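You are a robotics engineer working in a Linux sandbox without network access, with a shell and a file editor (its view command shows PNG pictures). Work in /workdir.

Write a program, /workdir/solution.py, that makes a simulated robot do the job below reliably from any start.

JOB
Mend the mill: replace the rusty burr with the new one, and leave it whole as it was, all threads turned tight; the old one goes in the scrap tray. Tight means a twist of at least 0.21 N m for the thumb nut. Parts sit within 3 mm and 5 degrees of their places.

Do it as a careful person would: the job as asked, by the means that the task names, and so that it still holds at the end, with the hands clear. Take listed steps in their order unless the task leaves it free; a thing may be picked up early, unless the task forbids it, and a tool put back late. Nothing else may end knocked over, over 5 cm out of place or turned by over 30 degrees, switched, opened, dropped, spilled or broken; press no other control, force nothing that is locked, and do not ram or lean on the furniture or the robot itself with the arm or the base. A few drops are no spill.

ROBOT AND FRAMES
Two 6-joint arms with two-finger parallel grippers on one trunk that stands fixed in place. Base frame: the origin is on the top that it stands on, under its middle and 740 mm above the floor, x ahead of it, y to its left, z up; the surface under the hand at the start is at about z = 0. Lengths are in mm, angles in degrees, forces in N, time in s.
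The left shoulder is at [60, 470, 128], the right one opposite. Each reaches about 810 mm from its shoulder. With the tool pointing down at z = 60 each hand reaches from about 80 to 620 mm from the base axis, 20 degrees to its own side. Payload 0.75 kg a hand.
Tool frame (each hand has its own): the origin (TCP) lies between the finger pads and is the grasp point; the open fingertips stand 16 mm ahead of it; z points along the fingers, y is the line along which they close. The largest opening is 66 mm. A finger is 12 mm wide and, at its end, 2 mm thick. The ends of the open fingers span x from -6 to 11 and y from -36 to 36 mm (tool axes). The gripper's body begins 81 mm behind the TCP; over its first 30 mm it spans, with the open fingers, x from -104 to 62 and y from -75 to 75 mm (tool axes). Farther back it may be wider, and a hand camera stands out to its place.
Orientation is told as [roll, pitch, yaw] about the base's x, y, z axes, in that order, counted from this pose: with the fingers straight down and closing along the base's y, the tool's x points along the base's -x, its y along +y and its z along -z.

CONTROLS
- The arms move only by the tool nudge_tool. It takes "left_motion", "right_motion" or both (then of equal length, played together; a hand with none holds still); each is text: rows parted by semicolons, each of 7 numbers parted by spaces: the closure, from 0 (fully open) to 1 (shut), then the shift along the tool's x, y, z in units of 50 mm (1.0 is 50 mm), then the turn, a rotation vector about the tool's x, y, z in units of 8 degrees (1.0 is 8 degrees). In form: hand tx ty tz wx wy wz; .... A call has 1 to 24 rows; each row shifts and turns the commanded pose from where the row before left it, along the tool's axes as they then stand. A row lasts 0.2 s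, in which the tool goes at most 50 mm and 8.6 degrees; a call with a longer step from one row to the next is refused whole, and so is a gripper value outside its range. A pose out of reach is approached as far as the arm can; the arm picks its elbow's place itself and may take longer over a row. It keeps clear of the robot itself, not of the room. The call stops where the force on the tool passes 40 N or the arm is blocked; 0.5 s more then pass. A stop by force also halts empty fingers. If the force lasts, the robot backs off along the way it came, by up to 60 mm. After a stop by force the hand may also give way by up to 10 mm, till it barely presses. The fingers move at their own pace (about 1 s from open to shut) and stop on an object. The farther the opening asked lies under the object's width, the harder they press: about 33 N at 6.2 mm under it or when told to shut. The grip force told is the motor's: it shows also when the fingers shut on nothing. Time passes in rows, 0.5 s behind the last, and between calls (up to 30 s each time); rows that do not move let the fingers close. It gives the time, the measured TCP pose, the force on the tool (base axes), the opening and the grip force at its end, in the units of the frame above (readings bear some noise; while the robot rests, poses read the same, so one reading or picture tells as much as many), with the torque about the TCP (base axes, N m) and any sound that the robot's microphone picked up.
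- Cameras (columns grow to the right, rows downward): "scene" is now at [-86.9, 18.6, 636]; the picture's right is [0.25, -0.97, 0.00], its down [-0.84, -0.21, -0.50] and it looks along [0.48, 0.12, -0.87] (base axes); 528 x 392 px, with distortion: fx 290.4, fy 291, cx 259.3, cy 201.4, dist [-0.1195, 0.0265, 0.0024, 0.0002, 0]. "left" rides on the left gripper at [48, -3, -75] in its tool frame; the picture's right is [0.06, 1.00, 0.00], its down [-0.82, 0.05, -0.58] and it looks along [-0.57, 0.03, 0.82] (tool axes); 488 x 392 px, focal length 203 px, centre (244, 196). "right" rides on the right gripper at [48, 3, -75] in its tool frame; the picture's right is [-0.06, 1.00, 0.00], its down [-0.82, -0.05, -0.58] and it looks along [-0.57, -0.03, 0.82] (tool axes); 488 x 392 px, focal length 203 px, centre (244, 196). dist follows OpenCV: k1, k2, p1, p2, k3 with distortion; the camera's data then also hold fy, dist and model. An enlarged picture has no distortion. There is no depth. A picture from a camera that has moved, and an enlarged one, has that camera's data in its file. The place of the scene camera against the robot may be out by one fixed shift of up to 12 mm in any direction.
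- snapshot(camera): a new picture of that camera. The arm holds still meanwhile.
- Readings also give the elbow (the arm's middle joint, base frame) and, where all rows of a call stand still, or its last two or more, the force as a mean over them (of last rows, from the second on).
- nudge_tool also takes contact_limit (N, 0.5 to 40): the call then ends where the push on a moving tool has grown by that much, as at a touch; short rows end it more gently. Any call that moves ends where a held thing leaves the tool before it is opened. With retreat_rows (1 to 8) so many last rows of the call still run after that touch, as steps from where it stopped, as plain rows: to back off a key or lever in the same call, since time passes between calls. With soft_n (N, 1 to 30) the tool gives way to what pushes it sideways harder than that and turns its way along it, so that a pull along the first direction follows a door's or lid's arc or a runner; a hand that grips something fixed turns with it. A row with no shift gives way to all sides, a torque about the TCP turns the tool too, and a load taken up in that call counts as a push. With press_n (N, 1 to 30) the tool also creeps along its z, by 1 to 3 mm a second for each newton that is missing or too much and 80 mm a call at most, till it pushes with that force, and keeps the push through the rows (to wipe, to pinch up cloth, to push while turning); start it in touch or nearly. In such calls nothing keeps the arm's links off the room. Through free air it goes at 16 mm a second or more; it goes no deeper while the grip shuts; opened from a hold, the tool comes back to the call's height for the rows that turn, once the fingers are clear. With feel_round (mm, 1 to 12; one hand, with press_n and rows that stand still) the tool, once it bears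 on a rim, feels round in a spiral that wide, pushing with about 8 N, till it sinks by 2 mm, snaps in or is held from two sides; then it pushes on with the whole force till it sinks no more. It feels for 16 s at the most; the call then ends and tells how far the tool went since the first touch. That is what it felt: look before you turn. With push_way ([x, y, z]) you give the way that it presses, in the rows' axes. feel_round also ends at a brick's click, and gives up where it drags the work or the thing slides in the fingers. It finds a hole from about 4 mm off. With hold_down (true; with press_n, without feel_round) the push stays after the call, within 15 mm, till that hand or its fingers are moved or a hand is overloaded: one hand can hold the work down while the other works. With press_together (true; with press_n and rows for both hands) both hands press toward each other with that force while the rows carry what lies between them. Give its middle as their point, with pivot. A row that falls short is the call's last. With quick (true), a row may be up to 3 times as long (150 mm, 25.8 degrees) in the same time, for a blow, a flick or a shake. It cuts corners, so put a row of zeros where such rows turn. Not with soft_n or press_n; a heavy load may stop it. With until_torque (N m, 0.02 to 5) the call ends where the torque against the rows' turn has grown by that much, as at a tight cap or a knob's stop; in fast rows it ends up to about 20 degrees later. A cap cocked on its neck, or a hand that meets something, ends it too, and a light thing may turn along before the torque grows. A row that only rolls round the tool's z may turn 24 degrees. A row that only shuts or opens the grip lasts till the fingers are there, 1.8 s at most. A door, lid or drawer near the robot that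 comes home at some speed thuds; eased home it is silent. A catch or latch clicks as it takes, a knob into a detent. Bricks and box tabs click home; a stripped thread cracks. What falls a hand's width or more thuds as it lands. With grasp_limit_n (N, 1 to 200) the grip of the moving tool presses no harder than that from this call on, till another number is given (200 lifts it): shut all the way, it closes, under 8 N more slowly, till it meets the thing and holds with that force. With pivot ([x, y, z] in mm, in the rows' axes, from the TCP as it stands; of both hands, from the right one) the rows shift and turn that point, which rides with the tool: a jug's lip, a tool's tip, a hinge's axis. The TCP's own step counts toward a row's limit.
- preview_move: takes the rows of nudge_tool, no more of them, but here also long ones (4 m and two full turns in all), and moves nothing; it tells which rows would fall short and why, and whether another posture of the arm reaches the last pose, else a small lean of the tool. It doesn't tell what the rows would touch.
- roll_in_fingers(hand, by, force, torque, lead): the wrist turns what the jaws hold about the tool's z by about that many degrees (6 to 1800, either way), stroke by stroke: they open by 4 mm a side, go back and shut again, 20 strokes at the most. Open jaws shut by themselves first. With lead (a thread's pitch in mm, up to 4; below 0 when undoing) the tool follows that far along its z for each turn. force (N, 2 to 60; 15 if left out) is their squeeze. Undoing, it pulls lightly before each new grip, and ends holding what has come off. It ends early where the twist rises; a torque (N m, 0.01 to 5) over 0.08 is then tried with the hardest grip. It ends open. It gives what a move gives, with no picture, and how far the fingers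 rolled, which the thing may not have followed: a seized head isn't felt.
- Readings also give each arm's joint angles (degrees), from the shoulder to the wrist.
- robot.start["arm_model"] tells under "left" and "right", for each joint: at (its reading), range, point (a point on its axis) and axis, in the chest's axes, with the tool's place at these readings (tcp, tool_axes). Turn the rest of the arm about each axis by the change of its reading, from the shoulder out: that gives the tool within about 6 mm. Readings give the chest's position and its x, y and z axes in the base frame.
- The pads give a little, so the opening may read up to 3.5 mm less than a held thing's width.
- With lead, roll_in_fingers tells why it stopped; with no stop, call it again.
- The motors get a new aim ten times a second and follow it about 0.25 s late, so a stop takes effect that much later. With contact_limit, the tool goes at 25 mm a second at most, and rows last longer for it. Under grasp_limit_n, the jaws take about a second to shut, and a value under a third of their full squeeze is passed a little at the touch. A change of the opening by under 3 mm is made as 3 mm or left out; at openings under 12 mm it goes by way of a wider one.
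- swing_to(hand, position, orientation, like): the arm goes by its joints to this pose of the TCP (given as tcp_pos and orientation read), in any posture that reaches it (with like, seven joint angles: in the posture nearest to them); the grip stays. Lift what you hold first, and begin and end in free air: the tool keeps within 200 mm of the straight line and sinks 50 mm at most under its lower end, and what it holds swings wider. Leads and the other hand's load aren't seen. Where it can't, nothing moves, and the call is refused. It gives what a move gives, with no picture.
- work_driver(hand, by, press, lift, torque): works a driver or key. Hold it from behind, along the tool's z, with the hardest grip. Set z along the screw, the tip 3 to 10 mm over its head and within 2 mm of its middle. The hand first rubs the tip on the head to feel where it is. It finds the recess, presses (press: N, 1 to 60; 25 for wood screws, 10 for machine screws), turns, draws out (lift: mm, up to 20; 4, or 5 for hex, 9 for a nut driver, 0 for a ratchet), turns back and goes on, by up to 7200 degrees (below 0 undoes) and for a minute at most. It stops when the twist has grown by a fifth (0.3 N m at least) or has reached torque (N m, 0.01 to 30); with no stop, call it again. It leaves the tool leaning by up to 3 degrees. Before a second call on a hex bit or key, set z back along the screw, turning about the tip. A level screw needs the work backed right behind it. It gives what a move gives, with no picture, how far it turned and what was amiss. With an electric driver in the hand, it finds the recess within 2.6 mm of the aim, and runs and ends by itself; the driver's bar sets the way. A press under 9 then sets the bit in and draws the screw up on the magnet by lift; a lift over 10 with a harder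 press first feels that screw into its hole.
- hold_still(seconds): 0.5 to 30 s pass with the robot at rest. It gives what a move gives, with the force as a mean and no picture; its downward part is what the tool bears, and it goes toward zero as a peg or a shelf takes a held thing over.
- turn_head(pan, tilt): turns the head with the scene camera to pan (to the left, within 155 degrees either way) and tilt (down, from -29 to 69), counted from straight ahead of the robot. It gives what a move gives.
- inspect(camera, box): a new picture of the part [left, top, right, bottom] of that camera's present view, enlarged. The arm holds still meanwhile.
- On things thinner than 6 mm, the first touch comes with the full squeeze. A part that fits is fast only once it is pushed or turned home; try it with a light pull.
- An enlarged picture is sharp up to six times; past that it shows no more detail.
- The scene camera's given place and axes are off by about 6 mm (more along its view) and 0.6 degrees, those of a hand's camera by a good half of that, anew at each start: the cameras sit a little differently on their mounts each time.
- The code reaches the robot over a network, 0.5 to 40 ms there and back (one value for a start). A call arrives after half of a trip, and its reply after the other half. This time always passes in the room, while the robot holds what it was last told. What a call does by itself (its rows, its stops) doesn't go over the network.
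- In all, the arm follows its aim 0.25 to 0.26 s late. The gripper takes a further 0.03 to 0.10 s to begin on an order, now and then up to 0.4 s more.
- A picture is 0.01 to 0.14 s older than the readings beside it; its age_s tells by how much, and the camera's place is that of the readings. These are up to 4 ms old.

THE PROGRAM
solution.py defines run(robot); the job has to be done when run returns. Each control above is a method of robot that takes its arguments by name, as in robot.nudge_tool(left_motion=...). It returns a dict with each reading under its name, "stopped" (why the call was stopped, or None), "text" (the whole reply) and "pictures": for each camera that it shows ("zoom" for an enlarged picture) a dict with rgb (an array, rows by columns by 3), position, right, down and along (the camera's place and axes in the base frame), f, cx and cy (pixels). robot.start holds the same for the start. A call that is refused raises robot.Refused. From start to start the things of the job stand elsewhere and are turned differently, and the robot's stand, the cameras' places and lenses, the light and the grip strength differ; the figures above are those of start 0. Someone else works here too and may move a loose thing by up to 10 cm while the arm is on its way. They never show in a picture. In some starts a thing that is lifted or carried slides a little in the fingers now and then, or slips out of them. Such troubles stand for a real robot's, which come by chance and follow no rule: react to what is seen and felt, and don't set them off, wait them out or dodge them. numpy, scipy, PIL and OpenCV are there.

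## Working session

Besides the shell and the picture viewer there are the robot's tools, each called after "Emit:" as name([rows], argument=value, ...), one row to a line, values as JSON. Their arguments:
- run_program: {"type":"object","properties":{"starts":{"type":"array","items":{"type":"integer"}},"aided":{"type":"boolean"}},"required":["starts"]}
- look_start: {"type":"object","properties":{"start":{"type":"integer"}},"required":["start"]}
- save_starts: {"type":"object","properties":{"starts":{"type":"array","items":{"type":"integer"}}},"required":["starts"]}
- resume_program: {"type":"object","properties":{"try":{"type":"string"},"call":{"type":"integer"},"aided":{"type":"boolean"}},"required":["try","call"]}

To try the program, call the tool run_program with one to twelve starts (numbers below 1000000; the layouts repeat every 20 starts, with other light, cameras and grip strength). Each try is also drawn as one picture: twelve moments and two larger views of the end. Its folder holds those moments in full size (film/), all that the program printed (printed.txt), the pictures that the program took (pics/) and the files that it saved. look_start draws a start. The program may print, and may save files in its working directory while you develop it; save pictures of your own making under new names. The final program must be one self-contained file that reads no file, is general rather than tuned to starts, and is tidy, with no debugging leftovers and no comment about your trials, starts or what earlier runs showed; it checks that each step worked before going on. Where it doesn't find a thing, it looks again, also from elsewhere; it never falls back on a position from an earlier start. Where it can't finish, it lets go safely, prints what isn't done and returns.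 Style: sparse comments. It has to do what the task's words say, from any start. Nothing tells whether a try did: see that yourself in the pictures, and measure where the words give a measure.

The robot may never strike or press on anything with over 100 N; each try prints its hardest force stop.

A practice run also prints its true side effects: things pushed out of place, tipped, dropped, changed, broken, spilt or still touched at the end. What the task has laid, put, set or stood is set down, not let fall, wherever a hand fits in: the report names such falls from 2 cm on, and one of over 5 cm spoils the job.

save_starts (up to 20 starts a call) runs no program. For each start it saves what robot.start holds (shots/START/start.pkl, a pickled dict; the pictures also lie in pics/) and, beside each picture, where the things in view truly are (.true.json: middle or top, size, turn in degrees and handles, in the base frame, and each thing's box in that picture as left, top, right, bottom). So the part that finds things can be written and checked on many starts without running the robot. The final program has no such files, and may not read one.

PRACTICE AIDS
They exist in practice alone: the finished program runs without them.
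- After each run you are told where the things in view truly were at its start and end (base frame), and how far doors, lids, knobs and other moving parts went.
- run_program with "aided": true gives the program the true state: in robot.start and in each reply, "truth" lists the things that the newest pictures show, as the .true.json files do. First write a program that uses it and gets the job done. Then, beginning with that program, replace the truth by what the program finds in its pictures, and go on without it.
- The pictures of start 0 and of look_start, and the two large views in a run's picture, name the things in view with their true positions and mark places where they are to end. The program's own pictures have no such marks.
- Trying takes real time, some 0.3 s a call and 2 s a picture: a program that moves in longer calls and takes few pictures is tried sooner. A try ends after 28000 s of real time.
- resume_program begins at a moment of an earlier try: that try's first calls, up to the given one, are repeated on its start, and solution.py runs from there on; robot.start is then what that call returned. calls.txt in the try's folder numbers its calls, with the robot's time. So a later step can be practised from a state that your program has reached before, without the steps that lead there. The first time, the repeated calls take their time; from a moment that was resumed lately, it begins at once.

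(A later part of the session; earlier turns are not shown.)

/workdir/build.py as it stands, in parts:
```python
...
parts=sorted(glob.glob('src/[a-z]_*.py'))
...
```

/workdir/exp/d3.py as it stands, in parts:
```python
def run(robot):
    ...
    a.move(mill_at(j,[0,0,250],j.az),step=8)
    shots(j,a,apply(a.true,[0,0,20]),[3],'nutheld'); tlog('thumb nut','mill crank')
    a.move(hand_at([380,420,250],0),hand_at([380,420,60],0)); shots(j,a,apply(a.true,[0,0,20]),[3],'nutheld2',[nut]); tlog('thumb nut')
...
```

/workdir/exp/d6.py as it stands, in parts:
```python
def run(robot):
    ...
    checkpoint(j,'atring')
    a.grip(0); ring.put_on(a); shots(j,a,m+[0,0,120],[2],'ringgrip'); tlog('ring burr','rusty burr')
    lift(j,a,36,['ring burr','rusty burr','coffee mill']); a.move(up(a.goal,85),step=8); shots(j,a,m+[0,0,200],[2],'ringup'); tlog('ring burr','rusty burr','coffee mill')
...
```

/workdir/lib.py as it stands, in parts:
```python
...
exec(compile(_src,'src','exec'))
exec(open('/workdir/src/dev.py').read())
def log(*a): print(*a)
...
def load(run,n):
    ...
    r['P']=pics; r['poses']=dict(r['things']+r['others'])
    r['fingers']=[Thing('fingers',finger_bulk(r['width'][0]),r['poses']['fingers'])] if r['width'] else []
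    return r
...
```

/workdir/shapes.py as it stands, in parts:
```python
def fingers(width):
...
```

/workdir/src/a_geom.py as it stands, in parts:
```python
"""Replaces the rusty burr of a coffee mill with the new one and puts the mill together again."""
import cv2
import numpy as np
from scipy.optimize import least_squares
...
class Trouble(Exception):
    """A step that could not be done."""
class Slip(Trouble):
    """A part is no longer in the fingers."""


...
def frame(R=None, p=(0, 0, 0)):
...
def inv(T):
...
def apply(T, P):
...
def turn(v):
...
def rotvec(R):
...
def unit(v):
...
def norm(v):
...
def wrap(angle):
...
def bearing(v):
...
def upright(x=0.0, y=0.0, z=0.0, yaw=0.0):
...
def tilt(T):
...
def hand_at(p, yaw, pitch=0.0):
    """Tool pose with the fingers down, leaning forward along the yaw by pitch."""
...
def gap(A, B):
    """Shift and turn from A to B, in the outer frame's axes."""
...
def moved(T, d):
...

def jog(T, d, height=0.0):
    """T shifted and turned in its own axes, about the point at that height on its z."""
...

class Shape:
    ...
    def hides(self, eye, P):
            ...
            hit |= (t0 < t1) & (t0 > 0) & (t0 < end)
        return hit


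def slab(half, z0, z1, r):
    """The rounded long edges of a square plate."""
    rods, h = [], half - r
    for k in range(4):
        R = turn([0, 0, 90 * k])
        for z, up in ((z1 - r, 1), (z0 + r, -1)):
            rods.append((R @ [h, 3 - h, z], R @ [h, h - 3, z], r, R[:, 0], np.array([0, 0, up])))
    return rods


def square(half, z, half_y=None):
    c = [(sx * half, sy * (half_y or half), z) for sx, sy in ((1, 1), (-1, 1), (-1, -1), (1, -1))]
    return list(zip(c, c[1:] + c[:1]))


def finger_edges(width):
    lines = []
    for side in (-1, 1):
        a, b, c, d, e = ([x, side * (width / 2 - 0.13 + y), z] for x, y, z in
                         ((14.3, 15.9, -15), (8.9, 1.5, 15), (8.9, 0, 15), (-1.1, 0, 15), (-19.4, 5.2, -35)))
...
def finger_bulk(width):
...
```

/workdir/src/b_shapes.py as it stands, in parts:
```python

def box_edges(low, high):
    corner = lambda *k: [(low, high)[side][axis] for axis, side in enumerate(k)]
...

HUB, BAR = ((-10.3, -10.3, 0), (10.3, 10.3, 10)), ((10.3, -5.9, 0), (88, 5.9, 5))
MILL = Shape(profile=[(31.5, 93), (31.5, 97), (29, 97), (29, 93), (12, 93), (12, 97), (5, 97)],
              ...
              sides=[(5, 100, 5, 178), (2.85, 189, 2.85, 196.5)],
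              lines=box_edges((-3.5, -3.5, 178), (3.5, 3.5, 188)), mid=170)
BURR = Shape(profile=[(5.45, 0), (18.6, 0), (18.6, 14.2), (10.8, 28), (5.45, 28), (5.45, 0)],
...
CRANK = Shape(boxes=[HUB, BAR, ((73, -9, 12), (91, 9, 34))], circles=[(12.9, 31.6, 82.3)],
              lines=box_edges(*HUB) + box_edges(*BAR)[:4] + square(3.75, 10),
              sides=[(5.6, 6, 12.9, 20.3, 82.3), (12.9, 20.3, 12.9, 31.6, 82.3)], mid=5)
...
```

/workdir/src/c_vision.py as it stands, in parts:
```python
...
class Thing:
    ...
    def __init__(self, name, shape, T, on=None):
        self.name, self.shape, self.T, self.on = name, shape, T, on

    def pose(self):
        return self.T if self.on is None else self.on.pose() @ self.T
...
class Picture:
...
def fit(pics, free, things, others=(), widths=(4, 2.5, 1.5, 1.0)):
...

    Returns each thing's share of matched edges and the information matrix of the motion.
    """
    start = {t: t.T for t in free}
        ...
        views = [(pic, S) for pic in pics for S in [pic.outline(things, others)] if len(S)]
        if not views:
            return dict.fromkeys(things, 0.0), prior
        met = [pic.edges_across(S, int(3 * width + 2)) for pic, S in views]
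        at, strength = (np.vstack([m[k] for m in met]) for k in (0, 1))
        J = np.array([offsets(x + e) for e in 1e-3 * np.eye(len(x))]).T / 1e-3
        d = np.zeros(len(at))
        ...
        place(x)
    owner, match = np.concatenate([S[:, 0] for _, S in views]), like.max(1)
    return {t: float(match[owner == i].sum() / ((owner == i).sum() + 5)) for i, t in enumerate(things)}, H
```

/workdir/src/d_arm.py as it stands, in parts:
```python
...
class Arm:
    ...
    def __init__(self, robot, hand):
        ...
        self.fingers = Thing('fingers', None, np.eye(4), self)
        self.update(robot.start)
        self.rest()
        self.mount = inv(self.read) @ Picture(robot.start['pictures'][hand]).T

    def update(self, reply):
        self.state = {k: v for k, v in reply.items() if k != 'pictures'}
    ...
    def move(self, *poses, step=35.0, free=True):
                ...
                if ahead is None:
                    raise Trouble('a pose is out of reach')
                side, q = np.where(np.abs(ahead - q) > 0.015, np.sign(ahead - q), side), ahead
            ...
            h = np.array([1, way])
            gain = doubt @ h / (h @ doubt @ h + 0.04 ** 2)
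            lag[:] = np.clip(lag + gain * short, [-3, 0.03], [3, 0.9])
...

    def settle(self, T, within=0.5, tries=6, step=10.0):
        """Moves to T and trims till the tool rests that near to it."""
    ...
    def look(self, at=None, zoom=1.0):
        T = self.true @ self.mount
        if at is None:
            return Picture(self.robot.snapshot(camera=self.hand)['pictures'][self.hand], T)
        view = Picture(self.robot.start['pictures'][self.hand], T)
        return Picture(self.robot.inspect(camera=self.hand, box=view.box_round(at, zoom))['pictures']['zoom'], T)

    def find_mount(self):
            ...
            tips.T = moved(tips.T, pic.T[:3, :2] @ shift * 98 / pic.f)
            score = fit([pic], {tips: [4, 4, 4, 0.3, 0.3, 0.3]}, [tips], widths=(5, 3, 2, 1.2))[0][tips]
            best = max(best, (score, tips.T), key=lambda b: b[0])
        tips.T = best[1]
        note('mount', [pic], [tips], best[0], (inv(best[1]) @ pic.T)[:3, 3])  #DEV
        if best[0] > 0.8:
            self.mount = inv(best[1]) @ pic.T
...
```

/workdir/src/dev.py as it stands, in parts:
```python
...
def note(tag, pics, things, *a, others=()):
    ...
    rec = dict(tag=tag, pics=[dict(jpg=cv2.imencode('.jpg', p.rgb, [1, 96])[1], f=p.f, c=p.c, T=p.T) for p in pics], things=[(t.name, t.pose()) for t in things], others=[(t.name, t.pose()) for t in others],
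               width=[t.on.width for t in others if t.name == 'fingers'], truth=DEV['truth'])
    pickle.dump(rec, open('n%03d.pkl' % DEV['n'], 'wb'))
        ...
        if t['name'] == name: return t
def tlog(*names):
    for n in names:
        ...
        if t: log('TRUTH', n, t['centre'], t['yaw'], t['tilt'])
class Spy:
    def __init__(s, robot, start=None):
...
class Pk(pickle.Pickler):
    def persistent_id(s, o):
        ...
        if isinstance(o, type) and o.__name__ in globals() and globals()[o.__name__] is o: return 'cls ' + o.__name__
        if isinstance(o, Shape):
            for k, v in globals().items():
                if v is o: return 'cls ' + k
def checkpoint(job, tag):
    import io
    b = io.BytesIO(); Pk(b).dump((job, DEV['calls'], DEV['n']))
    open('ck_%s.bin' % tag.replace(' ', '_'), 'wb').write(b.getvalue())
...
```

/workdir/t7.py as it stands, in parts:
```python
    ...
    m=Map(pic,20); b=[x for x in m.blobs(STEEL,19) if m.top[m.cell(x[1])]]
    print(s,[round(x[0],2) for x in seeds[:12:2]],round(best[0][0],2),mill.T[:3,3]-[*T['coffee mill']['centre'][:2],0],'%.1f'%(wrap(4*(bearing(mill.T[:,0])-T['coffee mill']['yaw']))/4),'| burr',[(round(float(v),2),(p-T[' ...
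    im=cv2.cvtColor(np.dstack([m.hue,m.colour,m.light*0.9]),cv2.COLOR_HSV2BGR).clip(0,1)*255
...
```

View /workdir/pics/m.png

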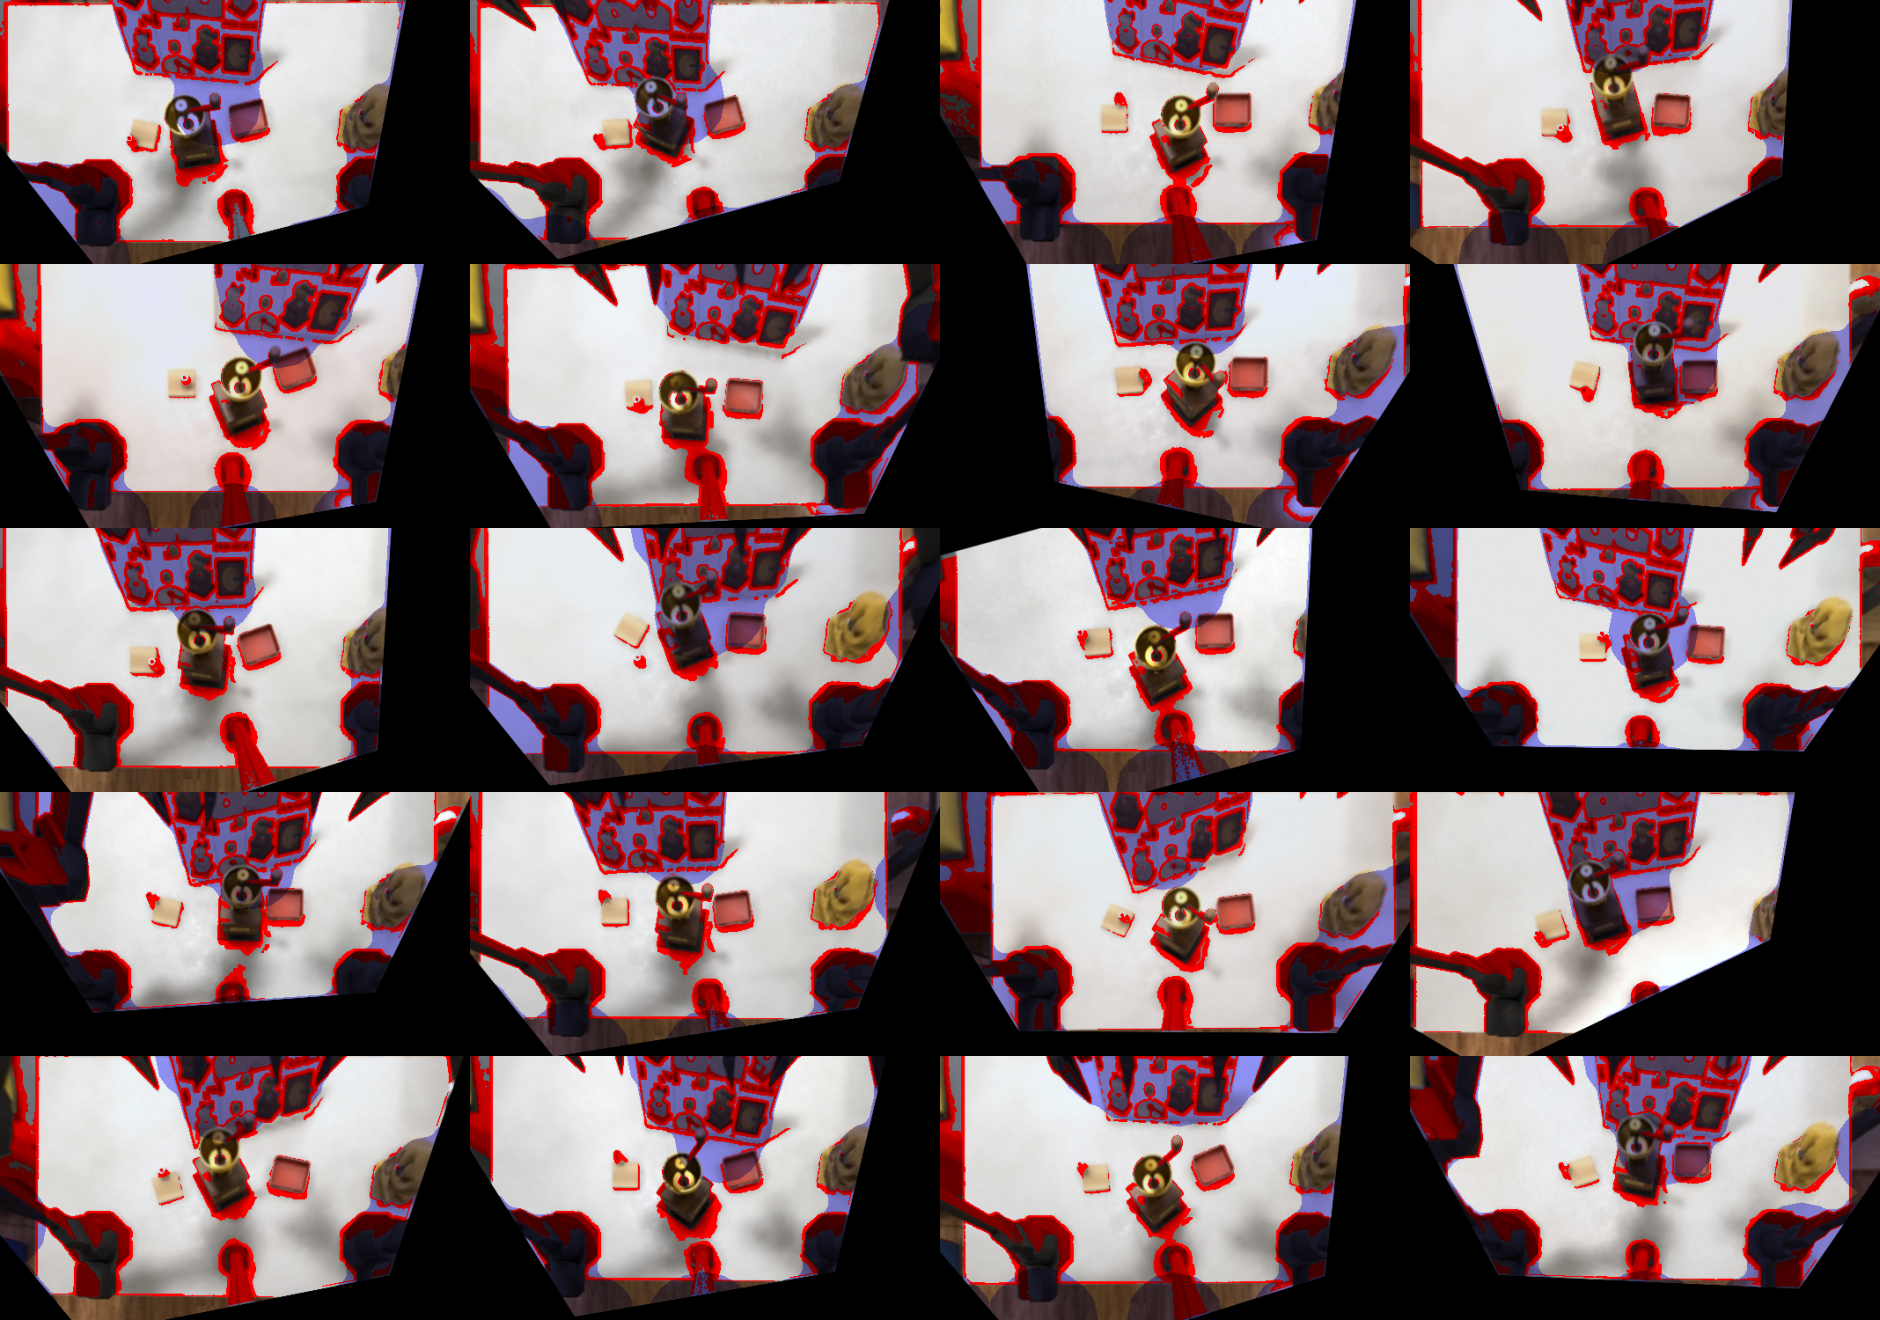

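```bash
cd /workdir && python3 - <<'E'
s=open('src/a_geom.py').read()
s=s.replace('''def jog(T, d, height=0.0):''','''def raised(T, dz):
    return moved(T, [0, 0, dz])


def erect(T, height=0.0):
    """T set upright about the point at that height on its z."""
    return upright(*apply(T, [0, 0, height]) - [0, 0, height], bearing(T[:3, 0]))


def jog(T, d, height=0.0):''')
s=s.replace('''        return hit


def slab''','''        return hit

    def distance(self, P):
        """How near the nearest of the points comes to the body."""
        out = [np.maximum(np.array(low) - P, P - high).max(1) for low, high in self.boxes]
        if self.profile:
            r, z = np.array(self.profile).T
            out.append(np.max([np.hypot(P[:, 0], P[:, 1]) - r.max(), z.min() - P[:, 2], P[:, 2] - z.max()], 0))
        return float(np.min(out))

    def extent(self, T):
        """The lowest and the highest z of the body at that pose."""
        z = [apply(T, corners(box))[:, 2] for box in self.boxes]
        z += [T[2, 3] + T[2, 2] * h + np.array([-r, r]) * norm(T[2, :2]) for r, h in self.profile]
        return float(np.concatenate(z).min()), float(np.concatenate(z).max())


def corners(box):
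    return np.array(list(product(*zip(*box))), float)


def slab''')
s=s.replace('import cv2\n','from itertools import product\n\nimport cv2\n')
open('src/a_geom.py','w').write(s)

s=open('src/b_shapes.py').read()
a=s.index('def box_edges'); b=s.index('HUB, BAR')
s=s[:a]+'''def box_edges(box):
    return [(a, b) for step in (4, 2, 1) for k, (a, b) in enumerate(zip(corners(box), corners(box)[step:]))
            if not k & step]


'''+s[b:]
s=s.replace('box_edges((-3.5, -3.5, 178), (3.5, 3.5, 188))','box_edges(((-3.5, -3.5, 178), (3.5, 3.5, 188)))').replace('box_edges(*','box_edges(')
s+='''TRAY = Shape(boxes=[((-60, -50, 0), (60, 50, 1))] + [((-60, y, 0), (60, y + 2, 23)) for y in (-50, 48)]
             + [((x, -50, 0), (x + 2, 50, 23)) for x in (-60, 58)],
             lines=[((-48, y, 24), (48, y, 24)) for y in (-50, 50)] + [((x, -38, 24), (x, 38, 24)) for x in (-60, 60)],
             mid=24)
MAST = Shape(profile=[(45, 0), (45, 700)])
ARM_BASE = Shape(profile=[(100, 0), (100, 130)])
HAND_BODY = np.array([*product((-104, -62, -20, 20, 62), (-75, -38, 0, 38, 75), (-81, -111)),
                      *product((-45, 0, 45), (-45, 0, 45), (-150, -200))], float)
'''
open('src/b_shapes.py','w').write(s)

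s=open('src/c_vision.py').read()
s=s.replace('''    Returns each thing's share of matched edges and the information matrix of the motion.
''','''    Returns the information matrix of the motion; each thing keeps how well its edge points matched.
''')
s=s.replace('''        if not views:
            return dict.fromkeys(things, 0.0), prior
''','''        if not views:
            for t in things:
                t.matches = np.zeros(0)
            return prior
''')
a=s.index('    owner, match =')
s=s[:a]+'''    owner = np.concatenate([S[:, 0] for _, S in views])
    for i, t in enumerate(things):
        t.matches = like.max(1)[owner == i]
    return H


def share(*things):
    """The share of these things' edges that their last fit found."""
    matches = np.concatenate([t.matches for t in things])
    return float(matches.sum() / (len(matches) + 8))
'''
s=s.replace("self.name, self.shape, self.T, self.on = name, shape, T, on\n","self.name, self.shape, self.T, self.on = name, shape, T, on\n        self.matches = np.zeros(0)\n")
open('src/c_vision.py','w').write(s)

s=open('src/d_arm.py').read()
s=s.replace('''            score = fit([pic], {tips: [4, 4, 4, 0.3, 0.3, 0.3]}, [tips], widths=(5, 3, 2, 1.2))[0][tips]
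            best = max(best, (score, tips.T), key=lambda b: b[0])''','''            fit([pic], {tips: [4, 4, 4, 0.3, 0.3, 0.3]}, [tips], widths=(5, 3, 2, 1.2))
            best = max(best, (share(tips), tips.T), key=lambda b: b[0])''')
s=s.replace('best[0] > 0.8','best[0] > 0.78')
s=s.replace("h @ doubt @ h + 0.04 ** 2","h @ doubt @ h + 0.07 ** 2").replace("within=0.5, tries=6","within=0.8, tries=4")
s=s.replace('''        self.update(robot.start)
        self.rest()
        self.mount = inv(self.read) @ Picture(robot.start['pictures'][hand]).T
''','''        self.update(robot.start)
        self.rest()
        self.view = Picture(robot.start['pictures'][hand])
        self.mount = inv(self.read) @ self.view.T
''')
s=s.replace('''        T = self.true @ self.mount
        if at is None:
            return Picture(self.robot.snapshot(camera=self.hand)['pictures'][self.hand], T)
        view = Picture(self.robot.start['pictures'][self.hand], T)
        return Picture(self.robot.inspect(camera=self.hand, box=view.box_round(at, zoom))['pictures']['zoom'], T)
''','''        T = self.view.T = self.true @ self.mount
        if at is None:
            return Picture(self.robot.snapshot(camera=self.hand)['pictures'][self.hand], T)
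        return Picture(self.robot.inspect(camera=self.hand, box=self.view.box_round(at, zoom))['pictures']['zoom'], T)
''')
s+='''

class Head:
    """The scene camera."""

    def __init__(self, robot):
        self.robot, self.error = robot, np.eye(4)
        self.view = Picture(robot.start['pictures']['scene'])

    def look(self, at=None, zoom=1.0):
        if at is None:
            pic = self.view = Picture(self.robot.snapshot(camera='scene')['pictures']['scene'])
        else:
            pic = Picture(self.robot.inspect(camera='scene', box=self.view.box_round(at, zoom))['pictures']['zoom'])
        pic.T = self.error @ pic.T
        return pic
'''
open('src/d_arm.py','w').write(s)
E
cat > src/f_job.py <<'E'


# ---------------------------------------------------------------- the job

TIP, THREAD_START, PITCH = 198.0, 194.0, 1.0
STROKE = 320
ANY_YAW = range(0, 360, 10)


def pinch(height, ahead, pitch=0.0, aside=0.0):
    """A grip, in the part's frame: the pads meet it at that height, that far ahead of the TCP."""
    return hand_at([0, aside, height], 0, pitch) @ upright(-3, 0, -ahead)


class Part(Thing):
    """A part of the mill, with its seat on the shaft and the heights where it can catch on the way there."""

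    def __init__(self, name, shape, tint, radius, seat, gates, width, opening, grips, yaws=ANY_YAW):
        super().__init__(name, shape, upright(z=seat))
        self.tint, self.radius, self.seat, self.gates = tint, radius, seat, gates
        self.width, self.opening, self.grips, self.yaws = width, opening, grips, yaws
        self.centre = np.array([0, 0, shape.mid]) if yaws is ANY_YAW else np.array([41.0, 0, 5])
        self.lost = False

    def spread(self, shift, height, lean, turning):
        return [shift, shift, height, lean, lean, 0 if self.yaws is ANY_YAW else turning]


class Job:
    def __init__(self, robot):
        self.robot, self.head = robot, Head(robot)
        self.arms = [Arm(robot, 'left'), Arm(robot, 'right')]
        self.mill = Thing('mill', MILL, np.eye(4))
        self.shaft = Thing('shaft', SHAFT, np.eye(4), self.mill)
        self.tray = Thing('scrap tray', TRAY, np.eye(4))
        self.fixed = [Thing('mast', MAST, np.eye(4))]
        self.fixed += [Thing('arm base', ARM_BASE, upright(*arm.shoulder[:2])) for arm in self.arms]
        burr = 19, 97, (TIP, 188, 178), 37, 54, [pinch(8.5, 11, pitch) for pitch in (33, 40, 47)]
        self.old, self.new = Part('rusty burr', BURR, RUST, *burr), Part('new burr', BURR, STEEL, *burr)
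        self.ring = Part('ring burr', RING, STEEL, 27, 93, (97,), 52.5, 66, [pinch(22, 5, p) for p in (25, 35, 45)])
        self.hopper = Part('hopper', HOPPER, BRASS, 52, 119, (127,), 3.5, 24,
                           [pinch(44, 9, 0, aside) for aside in (-50.5, 50.5)])
        self.crank = Part('crank', CRANK, IRON, 55, 178, (TIP, 188), 20, 38,
                          [upright(yaw=yaw) @ pinch(5, 11.5) for yaw in (0, 180)], (0,))
        self.nut = Part('thumb nut', NUT, BRASS, 14, 188, (TIP,), 26.5, 44, [pinch(10.5, 7.5)])
        self.parts = [self.old, self.ring, self.hopper, self.crank, self.nut, self.new]
        for part in self.parts[:5]:
            part.on = self.mill
        self.new.lost = True
        self.map = None

    def on_mill(self):
        return [self.mill, self.shaft] + [p for p in self.parts if p.on is self.mill and not p.lost]

    def in_sight(self):
        """All that can hide an edge."""
        return [self.mill, self.shaft] + [p for p in self.parts if not p.lost] + [a.fingers for a in self.arms]

    # ------------------------------------------------------------ moving about

    def clearance(self, T, width, apart=None):
        """The room that the hand has at T."""
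        body = apply(T, HAND_BODY)
        points = np.vstack([body] + [apply(T, corners(box)) for box in finger_bulk(width).boxes])
        things = [self.mill, self.shaft, self.tray, *self.fixed]
        things += [p for p in self.parts if p is not apart and not p.lost and p.on in (None, self.mill)]
        seated = apart is not None and norm(T[:2, 3] - self.mill.T[:2, 3]) < 60 and T[2, 3] > 100
        near = [t.shape.distance(apply(inv(t.pose()), body if seated else points)) for t in things]
        return min(near + [body[:, 2].min() - 12, points[:, 2].min() + 6])

    def aloft(self, T, part=None, grip=None):
        """T at the height where the hand, with the part in that grip, passes over the mill."""
        low = T[2, 3] - 22 if part is None else part.shape.extent(T @ inv(grip))[0]
        top = max(t.shape.extent(t.pose())[1] for t in self.on_mill() if t is not part)
        return raised(T, top + 12 - low)

    def stance(self, arm, part, T, grip, yaws):
        """The handiest pose of the tool for that grip on the part at T, or None."""
        options = []
        for yaw in yaws:
            H = T @ upright(yaw=yaw) @ grip
            swing = abs(wrap(bearing(-H[:3, 0]) - arm.azimuth(H[:3, 3])))
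            lean = 180 - tilt(H)
            options.append((swing * (0.1 + lean / 100) + lean + 200 * abs(H[2, 1]), H))
        options.sort(key=lambda option: option[0])
        for room, (_, H) in product((20, 4), options):
            if self.clearance(H, part.opening, part) > room and arm.reaches(H, self.aloft(H, part, grip)):
                return H
        return None

    def held(self, arm):
        return next((p for p in self.parts if p.on is arm), None)

    def travel(self, arm, T):
        """Up, across and down to T, with the other arm out of the way."""
        self.park(*(other for other in self.arms if other is not arm))
        self.fly(arm, T)

    def fly(self, arm, T):
        part = self.held(arm)
        load = (part, inv(part.T)) if part else ()
        path = [raised(P, max(0, self.aloft(P, *load)[2, 3] - P[2, 3])) for P in (arm.true, T)]
        if not arm.reaches(path[0], margin=0):
            inward = unit(np.r_[arm.shoulder[:2] - arm.true[:2, 3], 0])
            path[0] = next((P for k in range(1, 9) for P in [moved(path[0], 10 * k * inward)] if arm.reaches(P)), path[0])
        q = arm.joints_for(T)
        if q is None:
            raise Trouble('a pose is out of reach')
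        if abs(q[5] - arm.q[5]) > 80:
            between = arm.chain.forward((q + arm.q) / 2 + arm.offsets)[0]
            path.insert(1, frame(between[:3, :3], (path[0][:3, 3] + path[1][:3, 3]) / 2))
        arm.move(*path, T, step=30 if part else 38)
        if part and abs(arm.width - part.width) > 3 + part.width / 10:
            raise Slip('the %s has slipped' % part.name)

    def park(self, *arms):
        for arm in arms:
            T = hand_at([arm.shoulder[0] + 230, arm.shoulder[1], 300], 0)
            if norm(gap(arm.true, T)) > 30:
                self.fly(arm, T)

    def view_pose(self, arm, target, forward, ahead, pitch=0.0, swing=0.0):
        """A pose that has the target that far ahead of the tool and forward of its axis."""
        for more, aside in product(range(0, 50, 5), (0, 20, -20)):
            T = hand_at(target, arm.azimuth(target) + swing + aside, pitch + more) @ upright(forward, 0, -ahead)
            if arm.reaches(T, self.aloft(T)) and self.clearance(T, 66) > 15:
                return T
        raise Trouble('no place to look from')

    # ------------------------------------------------------------ finding things

    def survey(self):
        """Finds the mill and the tray with the scene camera and maps the bare table."""
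        self.park(*self.arms)
        for pan in (None, 0, 25, -25):
            if pan is not None:
                self.robot.turn_head(pan=pan, tilt=60)
            pic = self.head.look()
            if self.find_mill(pic) and self.find_tray(pic):
                self.map = Map(pic)
                self.arms.sort(key=lambda arm: norm(arm.shoulder[:2] - self.mill.T[:2, 3]))
                return
        raise Trouble('the mill or the scrap tray was not found')

    def find_mill(self, pic):
        mill, yaw = self.mill, bearing(self.mill.T[:3, 0])
        things = [t for t in self.on_mill() if t is not self.crank]
        if self.map is None:
            places = [upright(x, y) for x in range(120, 500, 80) for y in range(-400, 401, 80)]
            start = seek(pic, mill, [self.hopper, self.nut], places, 28)[0][1]
            guesses = [start @ upright(yaw=a) for a in range(0, 90, 10)]
        else:
            guesses = [moved(erect(mill.T), [x, y, -mill.T[2, 3], 0, 0, a])
                       for x, y, a in product((-70, 0, 70), (-70, 0, 70), range(-40, 41, 10))]
        mill.T = seek(pic, mill, things, guesses, 22)[0][1]
        spread = {mill: [15, 15, 10, 0.6, 0.6, 5]}
        fit([pic], spread, things)
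        near = self.head.look(apply(mill.T, [0, 0, 110]), 2.8)
        fit([near], spread, things, widths=(6, 4, 2.5, 1.5, 1))
        found = share(*things) > 0.45
        if self.map is None:
            options = []
            for T in [mill.T @ upright(yaw=a) for a in range(0, 360, 90)]:
                mill.T = T
                fit([near], {mill: [0.3] * 6}, [self.crank], things, (2, 1.2))
                options.append((share(self.crank), T))
            mill.T = max(options, key=lambda option: option[0])[1]
            log('crank', [round(o[0], 2) for o in options])  #DEV
        note('mill', [near], self.on_mill(), share(*things), mill.T[:3, 3], bearing(mill.T[:3, 0]), tilt(mill.T))  #DEV
        if found:
            level = erect(mill.T)
            level[2, 3] = 0
            correction = level @ inv(mill.T)
            self.head.error, pic.T, mill.T = correction @ self.head.error, correction @ pic.T, level
        return found

    def find_tray(self, pic):
        T = Map(pic, 18).tray()
        if T is not None:
            self.tray.T = T
        return T is not None

    def calibrate(self, arm):
        """Learns the arm's errors from views of the mill, which the scene camera checks has stayed put."""
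        for _ in range(3):
            if arm.views:
                return
            self.park(*self.arms)
            for yaw in np.array([45, 0, -45]) * -np.sign(arm.shoulder[1]):
                arm.move(hand_at(arm.true[:3, 3], yaw))
                if arm.find_mount():
                    break
            self.survey()
            anchor = self.mill.T
            for forward, ahead, pitch in ((130, 150, 0), (140, 100, 25), (30, 110, 0)):
                self.travel(arm, self.view_pose(arm, apply(anchor, [0, 0, 150]), forward, ahead, pitch))
                information = self.measure(arm, 120, 1.8, [8, 8, 8, 3, 3, 3], 20 if arm.views else 45)
                if information is not None:
                    arm.learn(self.mill.T, information, anchor, MILL.mid)
                self.mill.T = anchor
            self.survey()
            if len(arm.views) < 2 or norm(gap(anchor, self.mill.T)) > 4:
                arm.views = []
        if not arm.views:
            raise Trouble('the %s hand does not see the mill' % arm.hand)

    def measure(self, arm, height, zoom, spread, reach=0, free=None):
        """Fits the mill, and any free parts, to the hand camera's pictures; None if it isn't there."""
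        mill, things, others = self.mill, self.on_mill(), self.in_sight()
        wide, part, free = arm.look(), self.held(arm), {mill: spread, **(free or {})}
        if reach:
            guesses = [mill.T @ upright(yaw=a) for a in (0, -4, 4, -8, 8)]
            mill.T = seek(wide, mill, things, guesses, reach, others, level=False)[0][1]
        fit([wide], {mill: spread}, things, others)
        near = arm.look(apply(mill.T, [0, 0, height]), zoom)
        if part:
            self.measure_held(arm, part, [wide, near])
        information = fit([wide, near], free, things, others, (2.5, 1.5, 1, 1))
        note('sight', [wide, near], things + [part] * bool(part), 'all %.2f' % share(*things), {t.name: round(share(t), 2) for t in things}, mill.T[:3, 3], rotvec(mill.T[:3, :3]), [(t.name, gap(np.eye(4), t.T)) for t in free if t is not mill], others=others)  #DEV
        return information if share(*things) > 0.4 else None

    def sight(self, arm, height, zoom=2.0, free=None):
        """Brings the mill's pose, as this hand sees it at that height, up to date."""
        kept = {t: t.T for t in self.on_mill()}
        for spread, reach in (([3, 3, 2, 0.4, 0.4, 0.5], 0), ([8, 8, 3, 0.5, 0.5, 3], 50)):
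            if self.measure(arm, height, zoom, spread, reach, free) is not None:
                self.mill.T = erect(self.mill.T, height)
                return
            for thing, T in kept.items():
                thing.T = T
        raise Astray('the mill is not where it was')

    def measure_held(self, arm, part, pics):
        """Fits the part's pose in the fingers; it may have slid or swung."""
        others, kept = self.in_sight(), part.T
        spread = {part: part.spread(1.5, 1.5, 3, 2)}
        fit(pics, spread, [part], others)
        best = share(part), part.T
        if best[0] < 0.7:
            swings = [arm.true @ jog(np.eye(4), np.array([0, 0, slid, 0, a, 0]), 10) @ kept
                      for a in (0, -10, 10, -22, 22) for slid in (0, 5)]
            for _, T in seek(pics[0], part, [part], swings, 15, others, level=False)[:3]:
                part.T = inv(arm.true) @ T
                fit(pics, spread, [part], others)
                best = max(best, (share(part) - 0.04, part.T), key=lambda b: b[0])
        part.T = best[1] if best[0] > 0.3 else kept
        log('held', part.name, best[0], gap(kept, part.T), 'at', part.T[:3, 3])  #DEV

    def floor_under(self, pic, uv, height):
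        """Where the middle of a loose thing at that pixel is, on the mill's lid or else on the table."""
        p = pic.on_level(uv, 93 + height)
        on_lid = np.abs(apply(inv(self.mill.T), p)[:2]).max() < 63
        return p if on_lid else pic.on_level(uv, 3 + height)

    def recognise(self, pics, part, uv, reach):
        """The part's best pose near that pixel of the last picture, however it lies, and its score."""
        if part.yaws is ANY_YAW:
            turns = [(0, 0), (180, 0), *product((22, 45), range(0, 360, 30)), *product((68, 90, 120, 150), range(0, 360, 20))]
            turns = [turn([0, 0, yaw]) @ turn([0, lean, 0]) for lean, yaw in turns]
        else:
            turns = [turn([0, 0, yaw]) @ turn([roll, 0, 0]) for roll in (0, 90, -90, 180) for yaw in range(0, 360, 10)]
        guesses, others = [], self.in_sight()
        for R in turns:
            T = frame(R, -R @ part.centre)
            guesses.append(moved(T, self.floor_under(pics[-1], uv, -part.shape.extent(T)[0])))
        found = seek(pics[-1], part, [part], guesses, reach, others)
        options = []
        for _, T in found[:7] + [next(f for f in found if tilt(f[1]) < 1)]:
            part.T = T
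            fit(pics, {part: part.spread(5, 5, 10, 8)}, [part], others, (5, 3, 2, 1.3, 1))
            options.append((share(part) + 0.05 * (tilt(part.T) < 30), part.T))
        score, part.T = max(options, key=lambda option: option[0])
        note('recognise', pics, [part], part.name, score, part.T[:3, 3], tilt(part.T), [(round(s, 2), round(tilt(T))) for s, T in options], others=others)  #DEV
        return score

    def pick_out(self, camera, part, likely, count):
        """Tries the patches of the part's tint in that camera's view; tells whether one is the part."""
        wide = camera.look()
        seen = Map(wide, part.centre[2])
        blobs = [(score - (norm(xy - likely[:2]) / 600 if likely is not None else 0), xy)
                 for score, xy in seen.blobs(part.tint, min(part.radius, 18 if part is self.crank else 52))
                 if self.map.top[self.map.cell(xy)] or norm(xy - self.mill.T[:2, 3]) < 190]
        best = 0.0, part.T
        for _, xy in sorted(blobs, key=lambda blob: -blob[0])[:count]:
            p = np.r_[xy, part.centre[2]]
            size = wide.f * part.radius / norm(p - wide.T[:3, 3])
            near = camera.look(p, np.clip(70 / size, 1.2, 6))
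            reach = int(size * near.f / wide.f * (1.0 if part is self.crank else 0.6))
            score = self.recognise([near], part, near.project(p), reach)
            best = max(best, (score, part.T), key=lambda b: b[0])
            if score > 0.7:
                break
        part.T = best[1]
        return best[0] > 0.55

    def search(self, part):
        """Looks for a part whose place is not known: from the head, then from the hands."""
        likely = part.pose()[:3, 3] if part.handled else None
        part.put_on(None)
        part.lost = True
        self.survey()
        if self.pick_out(self.head, part, likely, 4):
            part.lost = False
            return
        raise Trouble('the %s was not found' % part.name)

    # ------------------------------------------------------------ taking and laying down

    def choose(self, part, goal, yaws):
        """An arm and a grip that take the part from where it is to the goal (None: anywhere)."""
        for arm, grip in product(self.arms, part.grips):
            if self.stance(arm, part, part.pose(), grip, part.yaws) is not None and \
                    (goal is None or self.stance(arm, part, goal, grip, yaws) is not None):
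                return arm, grip
        raise Trouble('the %s is out of reach' % part.name)

    def locate(self, arm, part):
        """Measures a loose part from above it."""
        others, wide = self.in_sight(), arm.look()
        part.T = seek(wide, part, [part], [part.T], 25, others)[0][1]
        middle = apply(part.T, part.centre)
        pics = [wide, arm.look(middle, np.clip(norm(middle - wide.T[:3, 3]) / part.radius / 2.2, 1.3, 4))]
        fit(pics, {part: part.spread(5, 5, 5, 5)}, [part], others, (6, 4, 2.5, 1.5, 1))
        note('locate', pics, [part], part.name, share(part), part.T[:3, 3], tilt(part.T), others=others)  #DEV
        if share(part) < 0.5 and self.recognise(pics[:1], part, wide.project(middle), 30) < 0.55:
            raise Slip('the %s is not where it was' % part.name)

    def take(self, arm, part, grip):
        """Looks at the part from above, grips it and lifts it clear."""
        mounted = part.on is self.mill
        for attempt in range(4):
            H = self.stance(arm, part, part.pose(), grip, part.yaws)
            if H is None:
                raise Slip('the %s lies awkwardly' % part.name)
            hover = raised(H, 25 if mounted else 55)
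            if attempt and norm(gap(arm.true, hover)[:3]) < 8 and norm(gap(arm.true, hover)[3:]) < 25:
                break
            if attempt and norm(gap(arm.true, hover)) < 45:
                arm.move(hover, step=15)
            else:
                arm.closure = 1 - part.opening / 66
                self.travel(arm, hover)
            if mounted:
                self.sight(arm, part.T[2, 3] + part.shape.mid, free={part: part.spread(0.7, 1, 2, 1)})
            else:
                self.locate(arm, part)
        arm.settle(raised(H, 14), 1.2)
        arm.settle(H, 1.0, 3, step=6)
        arm.grip(0)
        tlog(part)  #DEV
        if abs(arm.width - part.width) > 2 + part.width / 20:
            raise Slip('the fingers missed the %s' % part.name)
        part.put_on(arm)
        part.handled = True
        part.T[1, 3] = inv(grip)[1, 3]
        if mounted:
            self.draw_off(arm, part)
        else:
            arm.move(raised(arm.true, 30), step=10)

    def on_axis(self, arm, part, z, aside=(0, 0, 0)):
        """The tool's pose that has the held part on the shaft's axis at that height."""
        yaw = bearing((inv(self.mill.T) @ part.pose())[:3, 0]) if part.yaws is ANY_YAW else 0
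        forward = turn([0, 0, bearing(-arm.true[:3, 0])]) @ [aside[0], aside[1], 0]
        return moved(self.mill.T @ upright(0, 0, z, yaw + aside[2]) @ inv(part.T), forward)

    def height(self, part):
        return float((inv(self.mill.T) @ part.pose())[2, 3])

    def draw_off(self, arm, part):
        """Slides the held part up the shaft, rocking it where it binds."""
        here = inv(self.mill.T) @ part.pose()
        level = self.mill.T @ erect(here, part.shape.mid) @ inv(part.T)
        if tilt(here) > 1.5:
            arm.move(level, step=4, free=False)
        z, rise, rocks = here[2, 3], 0.0, [1.5, -1.5, 3, -3]
        while z + rise < TIP + 4:
            rise += 4 if rise < 12 or part is self.crank else 12
            arm.move(raised(level, rise), step=6, free=False)
            while arm.miss()[2] < -4.5:
                rise += arm.miss()[2]
                arm.move(raised(level, rise), free=False)
                if not rocks or part is self.nut:
                    arm.grip(part.opening)
                    part.put_on(self.mill)
                    raise Stuck('the %s does not come off' % part.name)
                rock = jog(np.eye(4), np.array([0, 0, 0, 0, rocks.pop(0), 0]), 10)
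                rise += 5.5
                arm.move(raised(level @ rock, rise), step=3, free=False)

    def touch_down(self, arm, part, H):
        """Lowers the held part from above H till it stands, and lets go."""
        middle = apply(part.pose(), part.centre)
        goal = H @ part.T
        self.measure_held(arm, part, [arm.look(), arm.look(middle, 2 if part.radius < 30 else 1.3)])
        H = upright(*goal[:3, 3], bearing(part.pose()[:3, 0])) @ inv(part.T)
        arm.settle(raised(H, 10), 1.5, 2)
        for dz in np.arange(5, -16, -2.5):
            arm.move(raised(H, dz), step=4, free=False)
            if arm.miss()[2] > 2.3:
                break
        log('down', part.name, part.pose()[:3, 3], tilt(part.pose()))  #DEV
        arm.move(raised(H, dz + 1.5), free=False)
        self.let_go(arm, part, None)
        part.T = erect(part.T)

    def let_go(self, arm, part, on):
        part.put_on(on)
        arm.grip(part.opening)
        arm.move(raised(arm.true, 45), step=12)
        tlog(part)  #DEV

    def free_spot(self, arm, part, grip):
        """The tool's pose for standing the part on bare table."""
        xy, room = self.map.xy[::5, ::5].reshape(-1, 2), self.map.room[::5, ::5].ravel()
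        away = lambda p: np.linalg.norm(xy - p[:2], axis=1)
        room = np.minimum(room, away(arm.shoulder) - 150)
        cost = away(self.mill.T[:3, 3]) + 0.5 * np.abs(away(arm.shoulder) - 340)
        for other in self.parts:
            if other.on is None and other is not part and not other.lost:
                room = np.minimum(room, away(apply(other.T, other.centre)) - other.radius)
        for thing in (self.new, self.tray):
            cost += np.maximum(0, 150 + part.radius - away(thing.pose()[:3, 3])) * (3 if part is self.hopper else 1)
        cost += 3 * np.maximum(0, part.radius + 55 - room) + 3 * np.maximum(0, 210 - away(self.mill.T[:3, 3]))
        fits = np.flatnonzero(room > max(part.radius + 22, 50))
        for k in fits[np.argsort(cost[fits])][:150]:
            H = self.stance(arm, part, upright(*xy[k]), upright(-part.centre[0]) @ grip, range(0, 360, 20))
            if H is not None and self.clearance(H, part.opening, part) > 20:
                return H
        raise Trouble('no room to lay down the %s' % part.name)

    def lay_aside(self, arm, part):
        H = self.free_spot(arm, part, inv(part.T))
        self.travel(arm, raised(H, 30))
        self.touch_down(arm, part, H)

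    def scrap(self, arm, part):
        for _ in range(3):
            place = raised(self.tray.T, 4)
            H = self.stance(arm, part, place, inv(part.T), ANY_YAW)
            if H is None:
                raise Trouble('the scrap tray is out of reach')
            self.travel(arm, raised(H, 70))
            if self.see_tray(arm) and norm(self.tray.T[:2, 3] - place[:2, 3]) < 25:
                break
        else:
            raise Astray('the scrap tray is not where it was')
        H = moved(H, self.tray.T[:3, 3] - place[:3, 3] + [0, 0, 4])
        arm.move(raised(H, 30), step=15)
        self.touch_down(arm, part, H)

    def see_tray(self, arm):
        pic, tray, others = arm.look(), self.tray, self.in_sight()
        kept = tray.T
        guesses = [moved(kept, [x, y, 0, 0, 0, a]) for x, y, a in product((-60, 0, 60), (-60, 0, 60), range(-30, 31, 10))]
        red = Map(pic, 15)
        inside = np.array([*product((-35, 0, 35), (-25, 0, 25), [0])], float)
        mask = red.tinted(RED)
        ranked = [(score + np.mean([mask[red.cell(p)] for p in apply(T, inside)]), T)
                  for score, T in seek(pic, tray, [tray], guesses, 40, others)]
        score, tray.T = max(ranked, key=lambda r: r[0])
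        fit([pic], {tray: [8, 8, 1, 0, 0, 6]}, [tray], others)
        note('tray', [pic], [tray], score, share(tray), gap(kept, tray.T), others=others)  #DEV
        if score < 0.8:
            tray.T = kept
        return score >= 0.8

    # ------------------------------------------------------------ putting parts on the shaft

    def slide_on(self, arm, part):
        """Threads the held part on the shaft, looking before each narrow place, and lets it go on its seat."""
        H = self.stance(arm, part, self.mill.T @ upright(z=part.seat), inv(part.T), part.yaws)
        if H is None:
            raise Trouble('the %s cannot be brought to the mill' % part.name)
        self.travel(arm, raised(H, TIP + 14 - part.seat))
        self.sight(arm, TIP)
        arm.settle(self.on_axis(arm, part, TIP + 5), 1.0)
        rest = THREAD_START if part is self.nut else part.seat
        for gate in part.gates:
            self.pass_gate(arm, part, gate, max(gate - 5, rest - 1.5), rest)
        self.lower(arm, part, rest + 3)
        for z in np.arange(rest, rest - 8, -2):
            arm.move(self.on_axis(arm, part, z), step=4, free=False)
            if arm.miss()[2] > 2.3:
                break
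        log('seated', part.name, gap(self.mill.T, part.pose()))  #DEV
        arm.move(raised(arm.goal, 1.5), free=False)
        self.let_go(arm, part, self.mill)

    def lower(self, arm, part, z):
        while self.height(part) > z + 2.5:
            arm.move(self.on_axis(arm, part, max(z, self.height(part) - 10)), step=6, free=False)
            if arm.miss()[2] > 4:
                raise Stuck('the %s has caught on the shaft' % part.name)

    def pass_gate(self, arm, part, gate, through, rest):
        threaded = gate < TIP and TIP in part.gates
        self.lower(arm, part, gate + 4)
        tries = [(0, 0, 0), (0, 0, 0), (1, 0, 0), (-1, 0, 0), (0, 0.7, 2), (0, -0.7, -2), (2, 0, 0), (-2, 0, 0), (0, 0, 0), (1, 0, -2), (-1, 0, 2)]
        for attempt, aside in enumerate(tries):
            if attempt % 2 or not (attempt or threaded):
                self.sight(arm, min(gate + 5, TIP), 2.5 if TIP in part.gates else 1.4)
            above = self.on_axis(arm, part, gate + 2.5, aside)
            if threaded:
                arm.move(above, step=4, free=False)
            else:
                arm.settle(above, 0.7)
            arm.move(self.on_axis(arm, part, through, aside), step=3, free=False)
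            log('gate', part.name, gate, attempt, aside, gap(self.mill.T, part.pose()))  #DEV
            if self.height(part) < gate - 2.3:
                return
            arm.move(self.on_axis(arm, part, gate + 4, aside), step=4, free=False)
        raise Stuck('the %s does not go on' % part.name)

    def inspect(self, arm, part):
        """Measures how the part sits on the mill."""
        self.travel(arm, self.view_pose(arm, apply(self.mill.T, [0, 0, part.seat + 15]), 70, 110, 15))
        self.sight(arm, part.seat + 15, free={part: part.spread(2, 3, 3, 3)})
        tlog(part, self.mill)  #DEV

    # ------------------------------------------------------------ the thumb nut

    def over_nut(self, arm, way):
        """The tool's pose on the nut at the start of a stroke."""
        p = apply(self.mill.T, [0, 0, self.nut.T[2, 3] + 19])
        return hand_at(p, arm.azimuth(p) + way * STROKE / 2)

    def meet_nut(self, arm, way):
        arm.closure = 1 - 40 / 66
        self.travel(arm, raised(self.over_nut(arm, way), 22))
        self.see_nut(arm)
        arm.settle(raised(self.over_nut(arm, way), 14), 1.2)

    def see_nut(self, arm):
        self.sight(arm, TIP, 2.5, {self.nut: [0.5, 0.5, 3, 1, 1, 0], self.crank: [0.3, 0.3, 0.5, 1, 3, 1]})

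    def stroke(self, arm, way, press=0.0, **options):
        """One turn of the wrist with the nut in the fingers; tells whether it went all the way."""
        arm.settle(self.over_nut(arm, way), 0.8, 3, step=6)
        arm.grip(0)
        if abs(arm.width - self.nut.width) > 3.5:
            raise Slip('the fingers missed the thumb nut')
        advance, q = way * PITCH * STROKE / 360, arm.q[5]
        whole = arm.roll(way * STROKE, advance + press, **options)
        self.nut.T = raised(self.nut.T, -PITCH * (arm.q[5] - q) / 360)
        tlog(self.nut, self.crank)  #DEV
        return whole

    def wind_back(self, arm, way):
        arm.grip(40)
        arm.roll(-way * STROKE / 2 - arm.q[5])

    def unscrew(self, arm):
        self.meet_nut(arm, -1)
        for count in range(14):
            loose = self.nut.T[2, 3] > THREAD_START - 0.5
            self.stroke(arm, -1)
            self.nut.T[2, 3] = min(self.nut.T[2, 3], THREAD_START)
            if loose:
                break
            self.wind_back(arm, -1)
            if count % 2 == 0:
                self.see_nut(arm)
        arm.grip(self.nut.opening)
        arm.move(raised(arm.true, 25), step=10)
E
python3 - <<'E'
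s=open('/workdir/src/f_job.py').read()
s=s.replace("        self.lost = False\n","        self.lost = self.handled = False\n",1)
open('/workdir/src/f_job.py','w').write(s)
g=open('/workdir/src/a_geom.py').read()
g=g.replace('''    """A part is no longer in the fingers."""
''','''    """A part is not where it should be, in the fingers or out of them."""


class Stuck(Trouble):
    """A part does not move along the shaft."""


class Astray(Trouble):
    """The mill or the tray has been moved."""
''')
open('/workdir/src/a_geom.py','w').write(g)
d=open('/workdir/src/dev.py').read()
a=d.index('def tlog'); b=d.index('class Spy')
d=d[:a]+'''def tlog(*things):
    for th in things:
        t = truth({'hopper': 'bean hopper', 'crank': 'mill crank', 'mill': 'coffee mill'}.get(th.name, th.name))
        if t: log('TRUTH', th.name, t['centre'], t['yaw'], t['tilt'], 'mill', (truth('coffee mill') or {}).get('centre'))
'''+d[b:]
d=d.replace("        if isinstance(o, Shape):\n","        if o is ANY_YAW: return 'cls ANY_YAW'\n        if isinstance(o, Shape):\n")
d=d.replace("width=[t.on.width for t in others if t.name == 'fingers']","width=[(t.on.width, t.pose()) for t in others if t.name == 'fingers']")
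d=d.replace("    b = io.BytesIO(); Pk(b)","    for v in [a.view for a in job.arms] + [job.head.view]: v.maps = {}; v.img = None\n    m = job.map\n    if m is not None: m.hue = m.colour = m.light = None; m.xy = m.xy.astype(np.float32)\n    b = io.BytesIO(); Pk(b)")
open('/workdir/src/dev.py','w').write(d)
l=open('/workdir/lib.py').read()
l=l.replace("""r['fingers']=[Thing('fingers',finger_bulk(r['width'][0]),r['poses']['fingers'])] if r['width'] else []""","""r['fingers']=[Thing('fingers',finger_bulk(w[0]),w[1]) if isinstance(w,tuple) else Thing('fingers',finger_bulk(w),r['poses']['fingers']) for w in r['width']]""")
open('/workdir/lib.py','w').write(l)
E
cat > exp/g1.py <<'E'
def run(robot):
    j=Job(Spy(robot)); j.survey(); j.search(j.new); tlog(j.new)
    a=j.arms[0]; j.calibrate(a); checkpoint(j,'cal')
    j.unscrew(a); checkpoint(j,'unscrewed')
    for p in (j.nut,j.crank,j.hopper,j.ring):
        a,g=j.choose(p,None,None); j.calibrate(a); j.take(a,p,g); j.lay_aside(a,p); checkpoint(j,p.name.split()[0])
    a,g=j.choose(j.old,raised(j.tray.T,4),ANY_YAW); j.calibrate(a); j.take(a,j.old,g); j.scrap(a,j.old); checkpoint(j,'old')
    for p in (j.new,j.ring,j.hopper,j.crank,j.nut):
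        a,g=j.choose(p,j.mill.T@upright(z=p.seat),p.yaws); j.calibrate(a); j.take(a,p,g); checkpoint(j,'took'+p.name.split()[0]); j.slide_on(a,p); j.inspect(a,p); checkpoint(j,'on'+p.name.split()[0])
E
python3 build.py exp/g1.py
```

```text
(no output)
```

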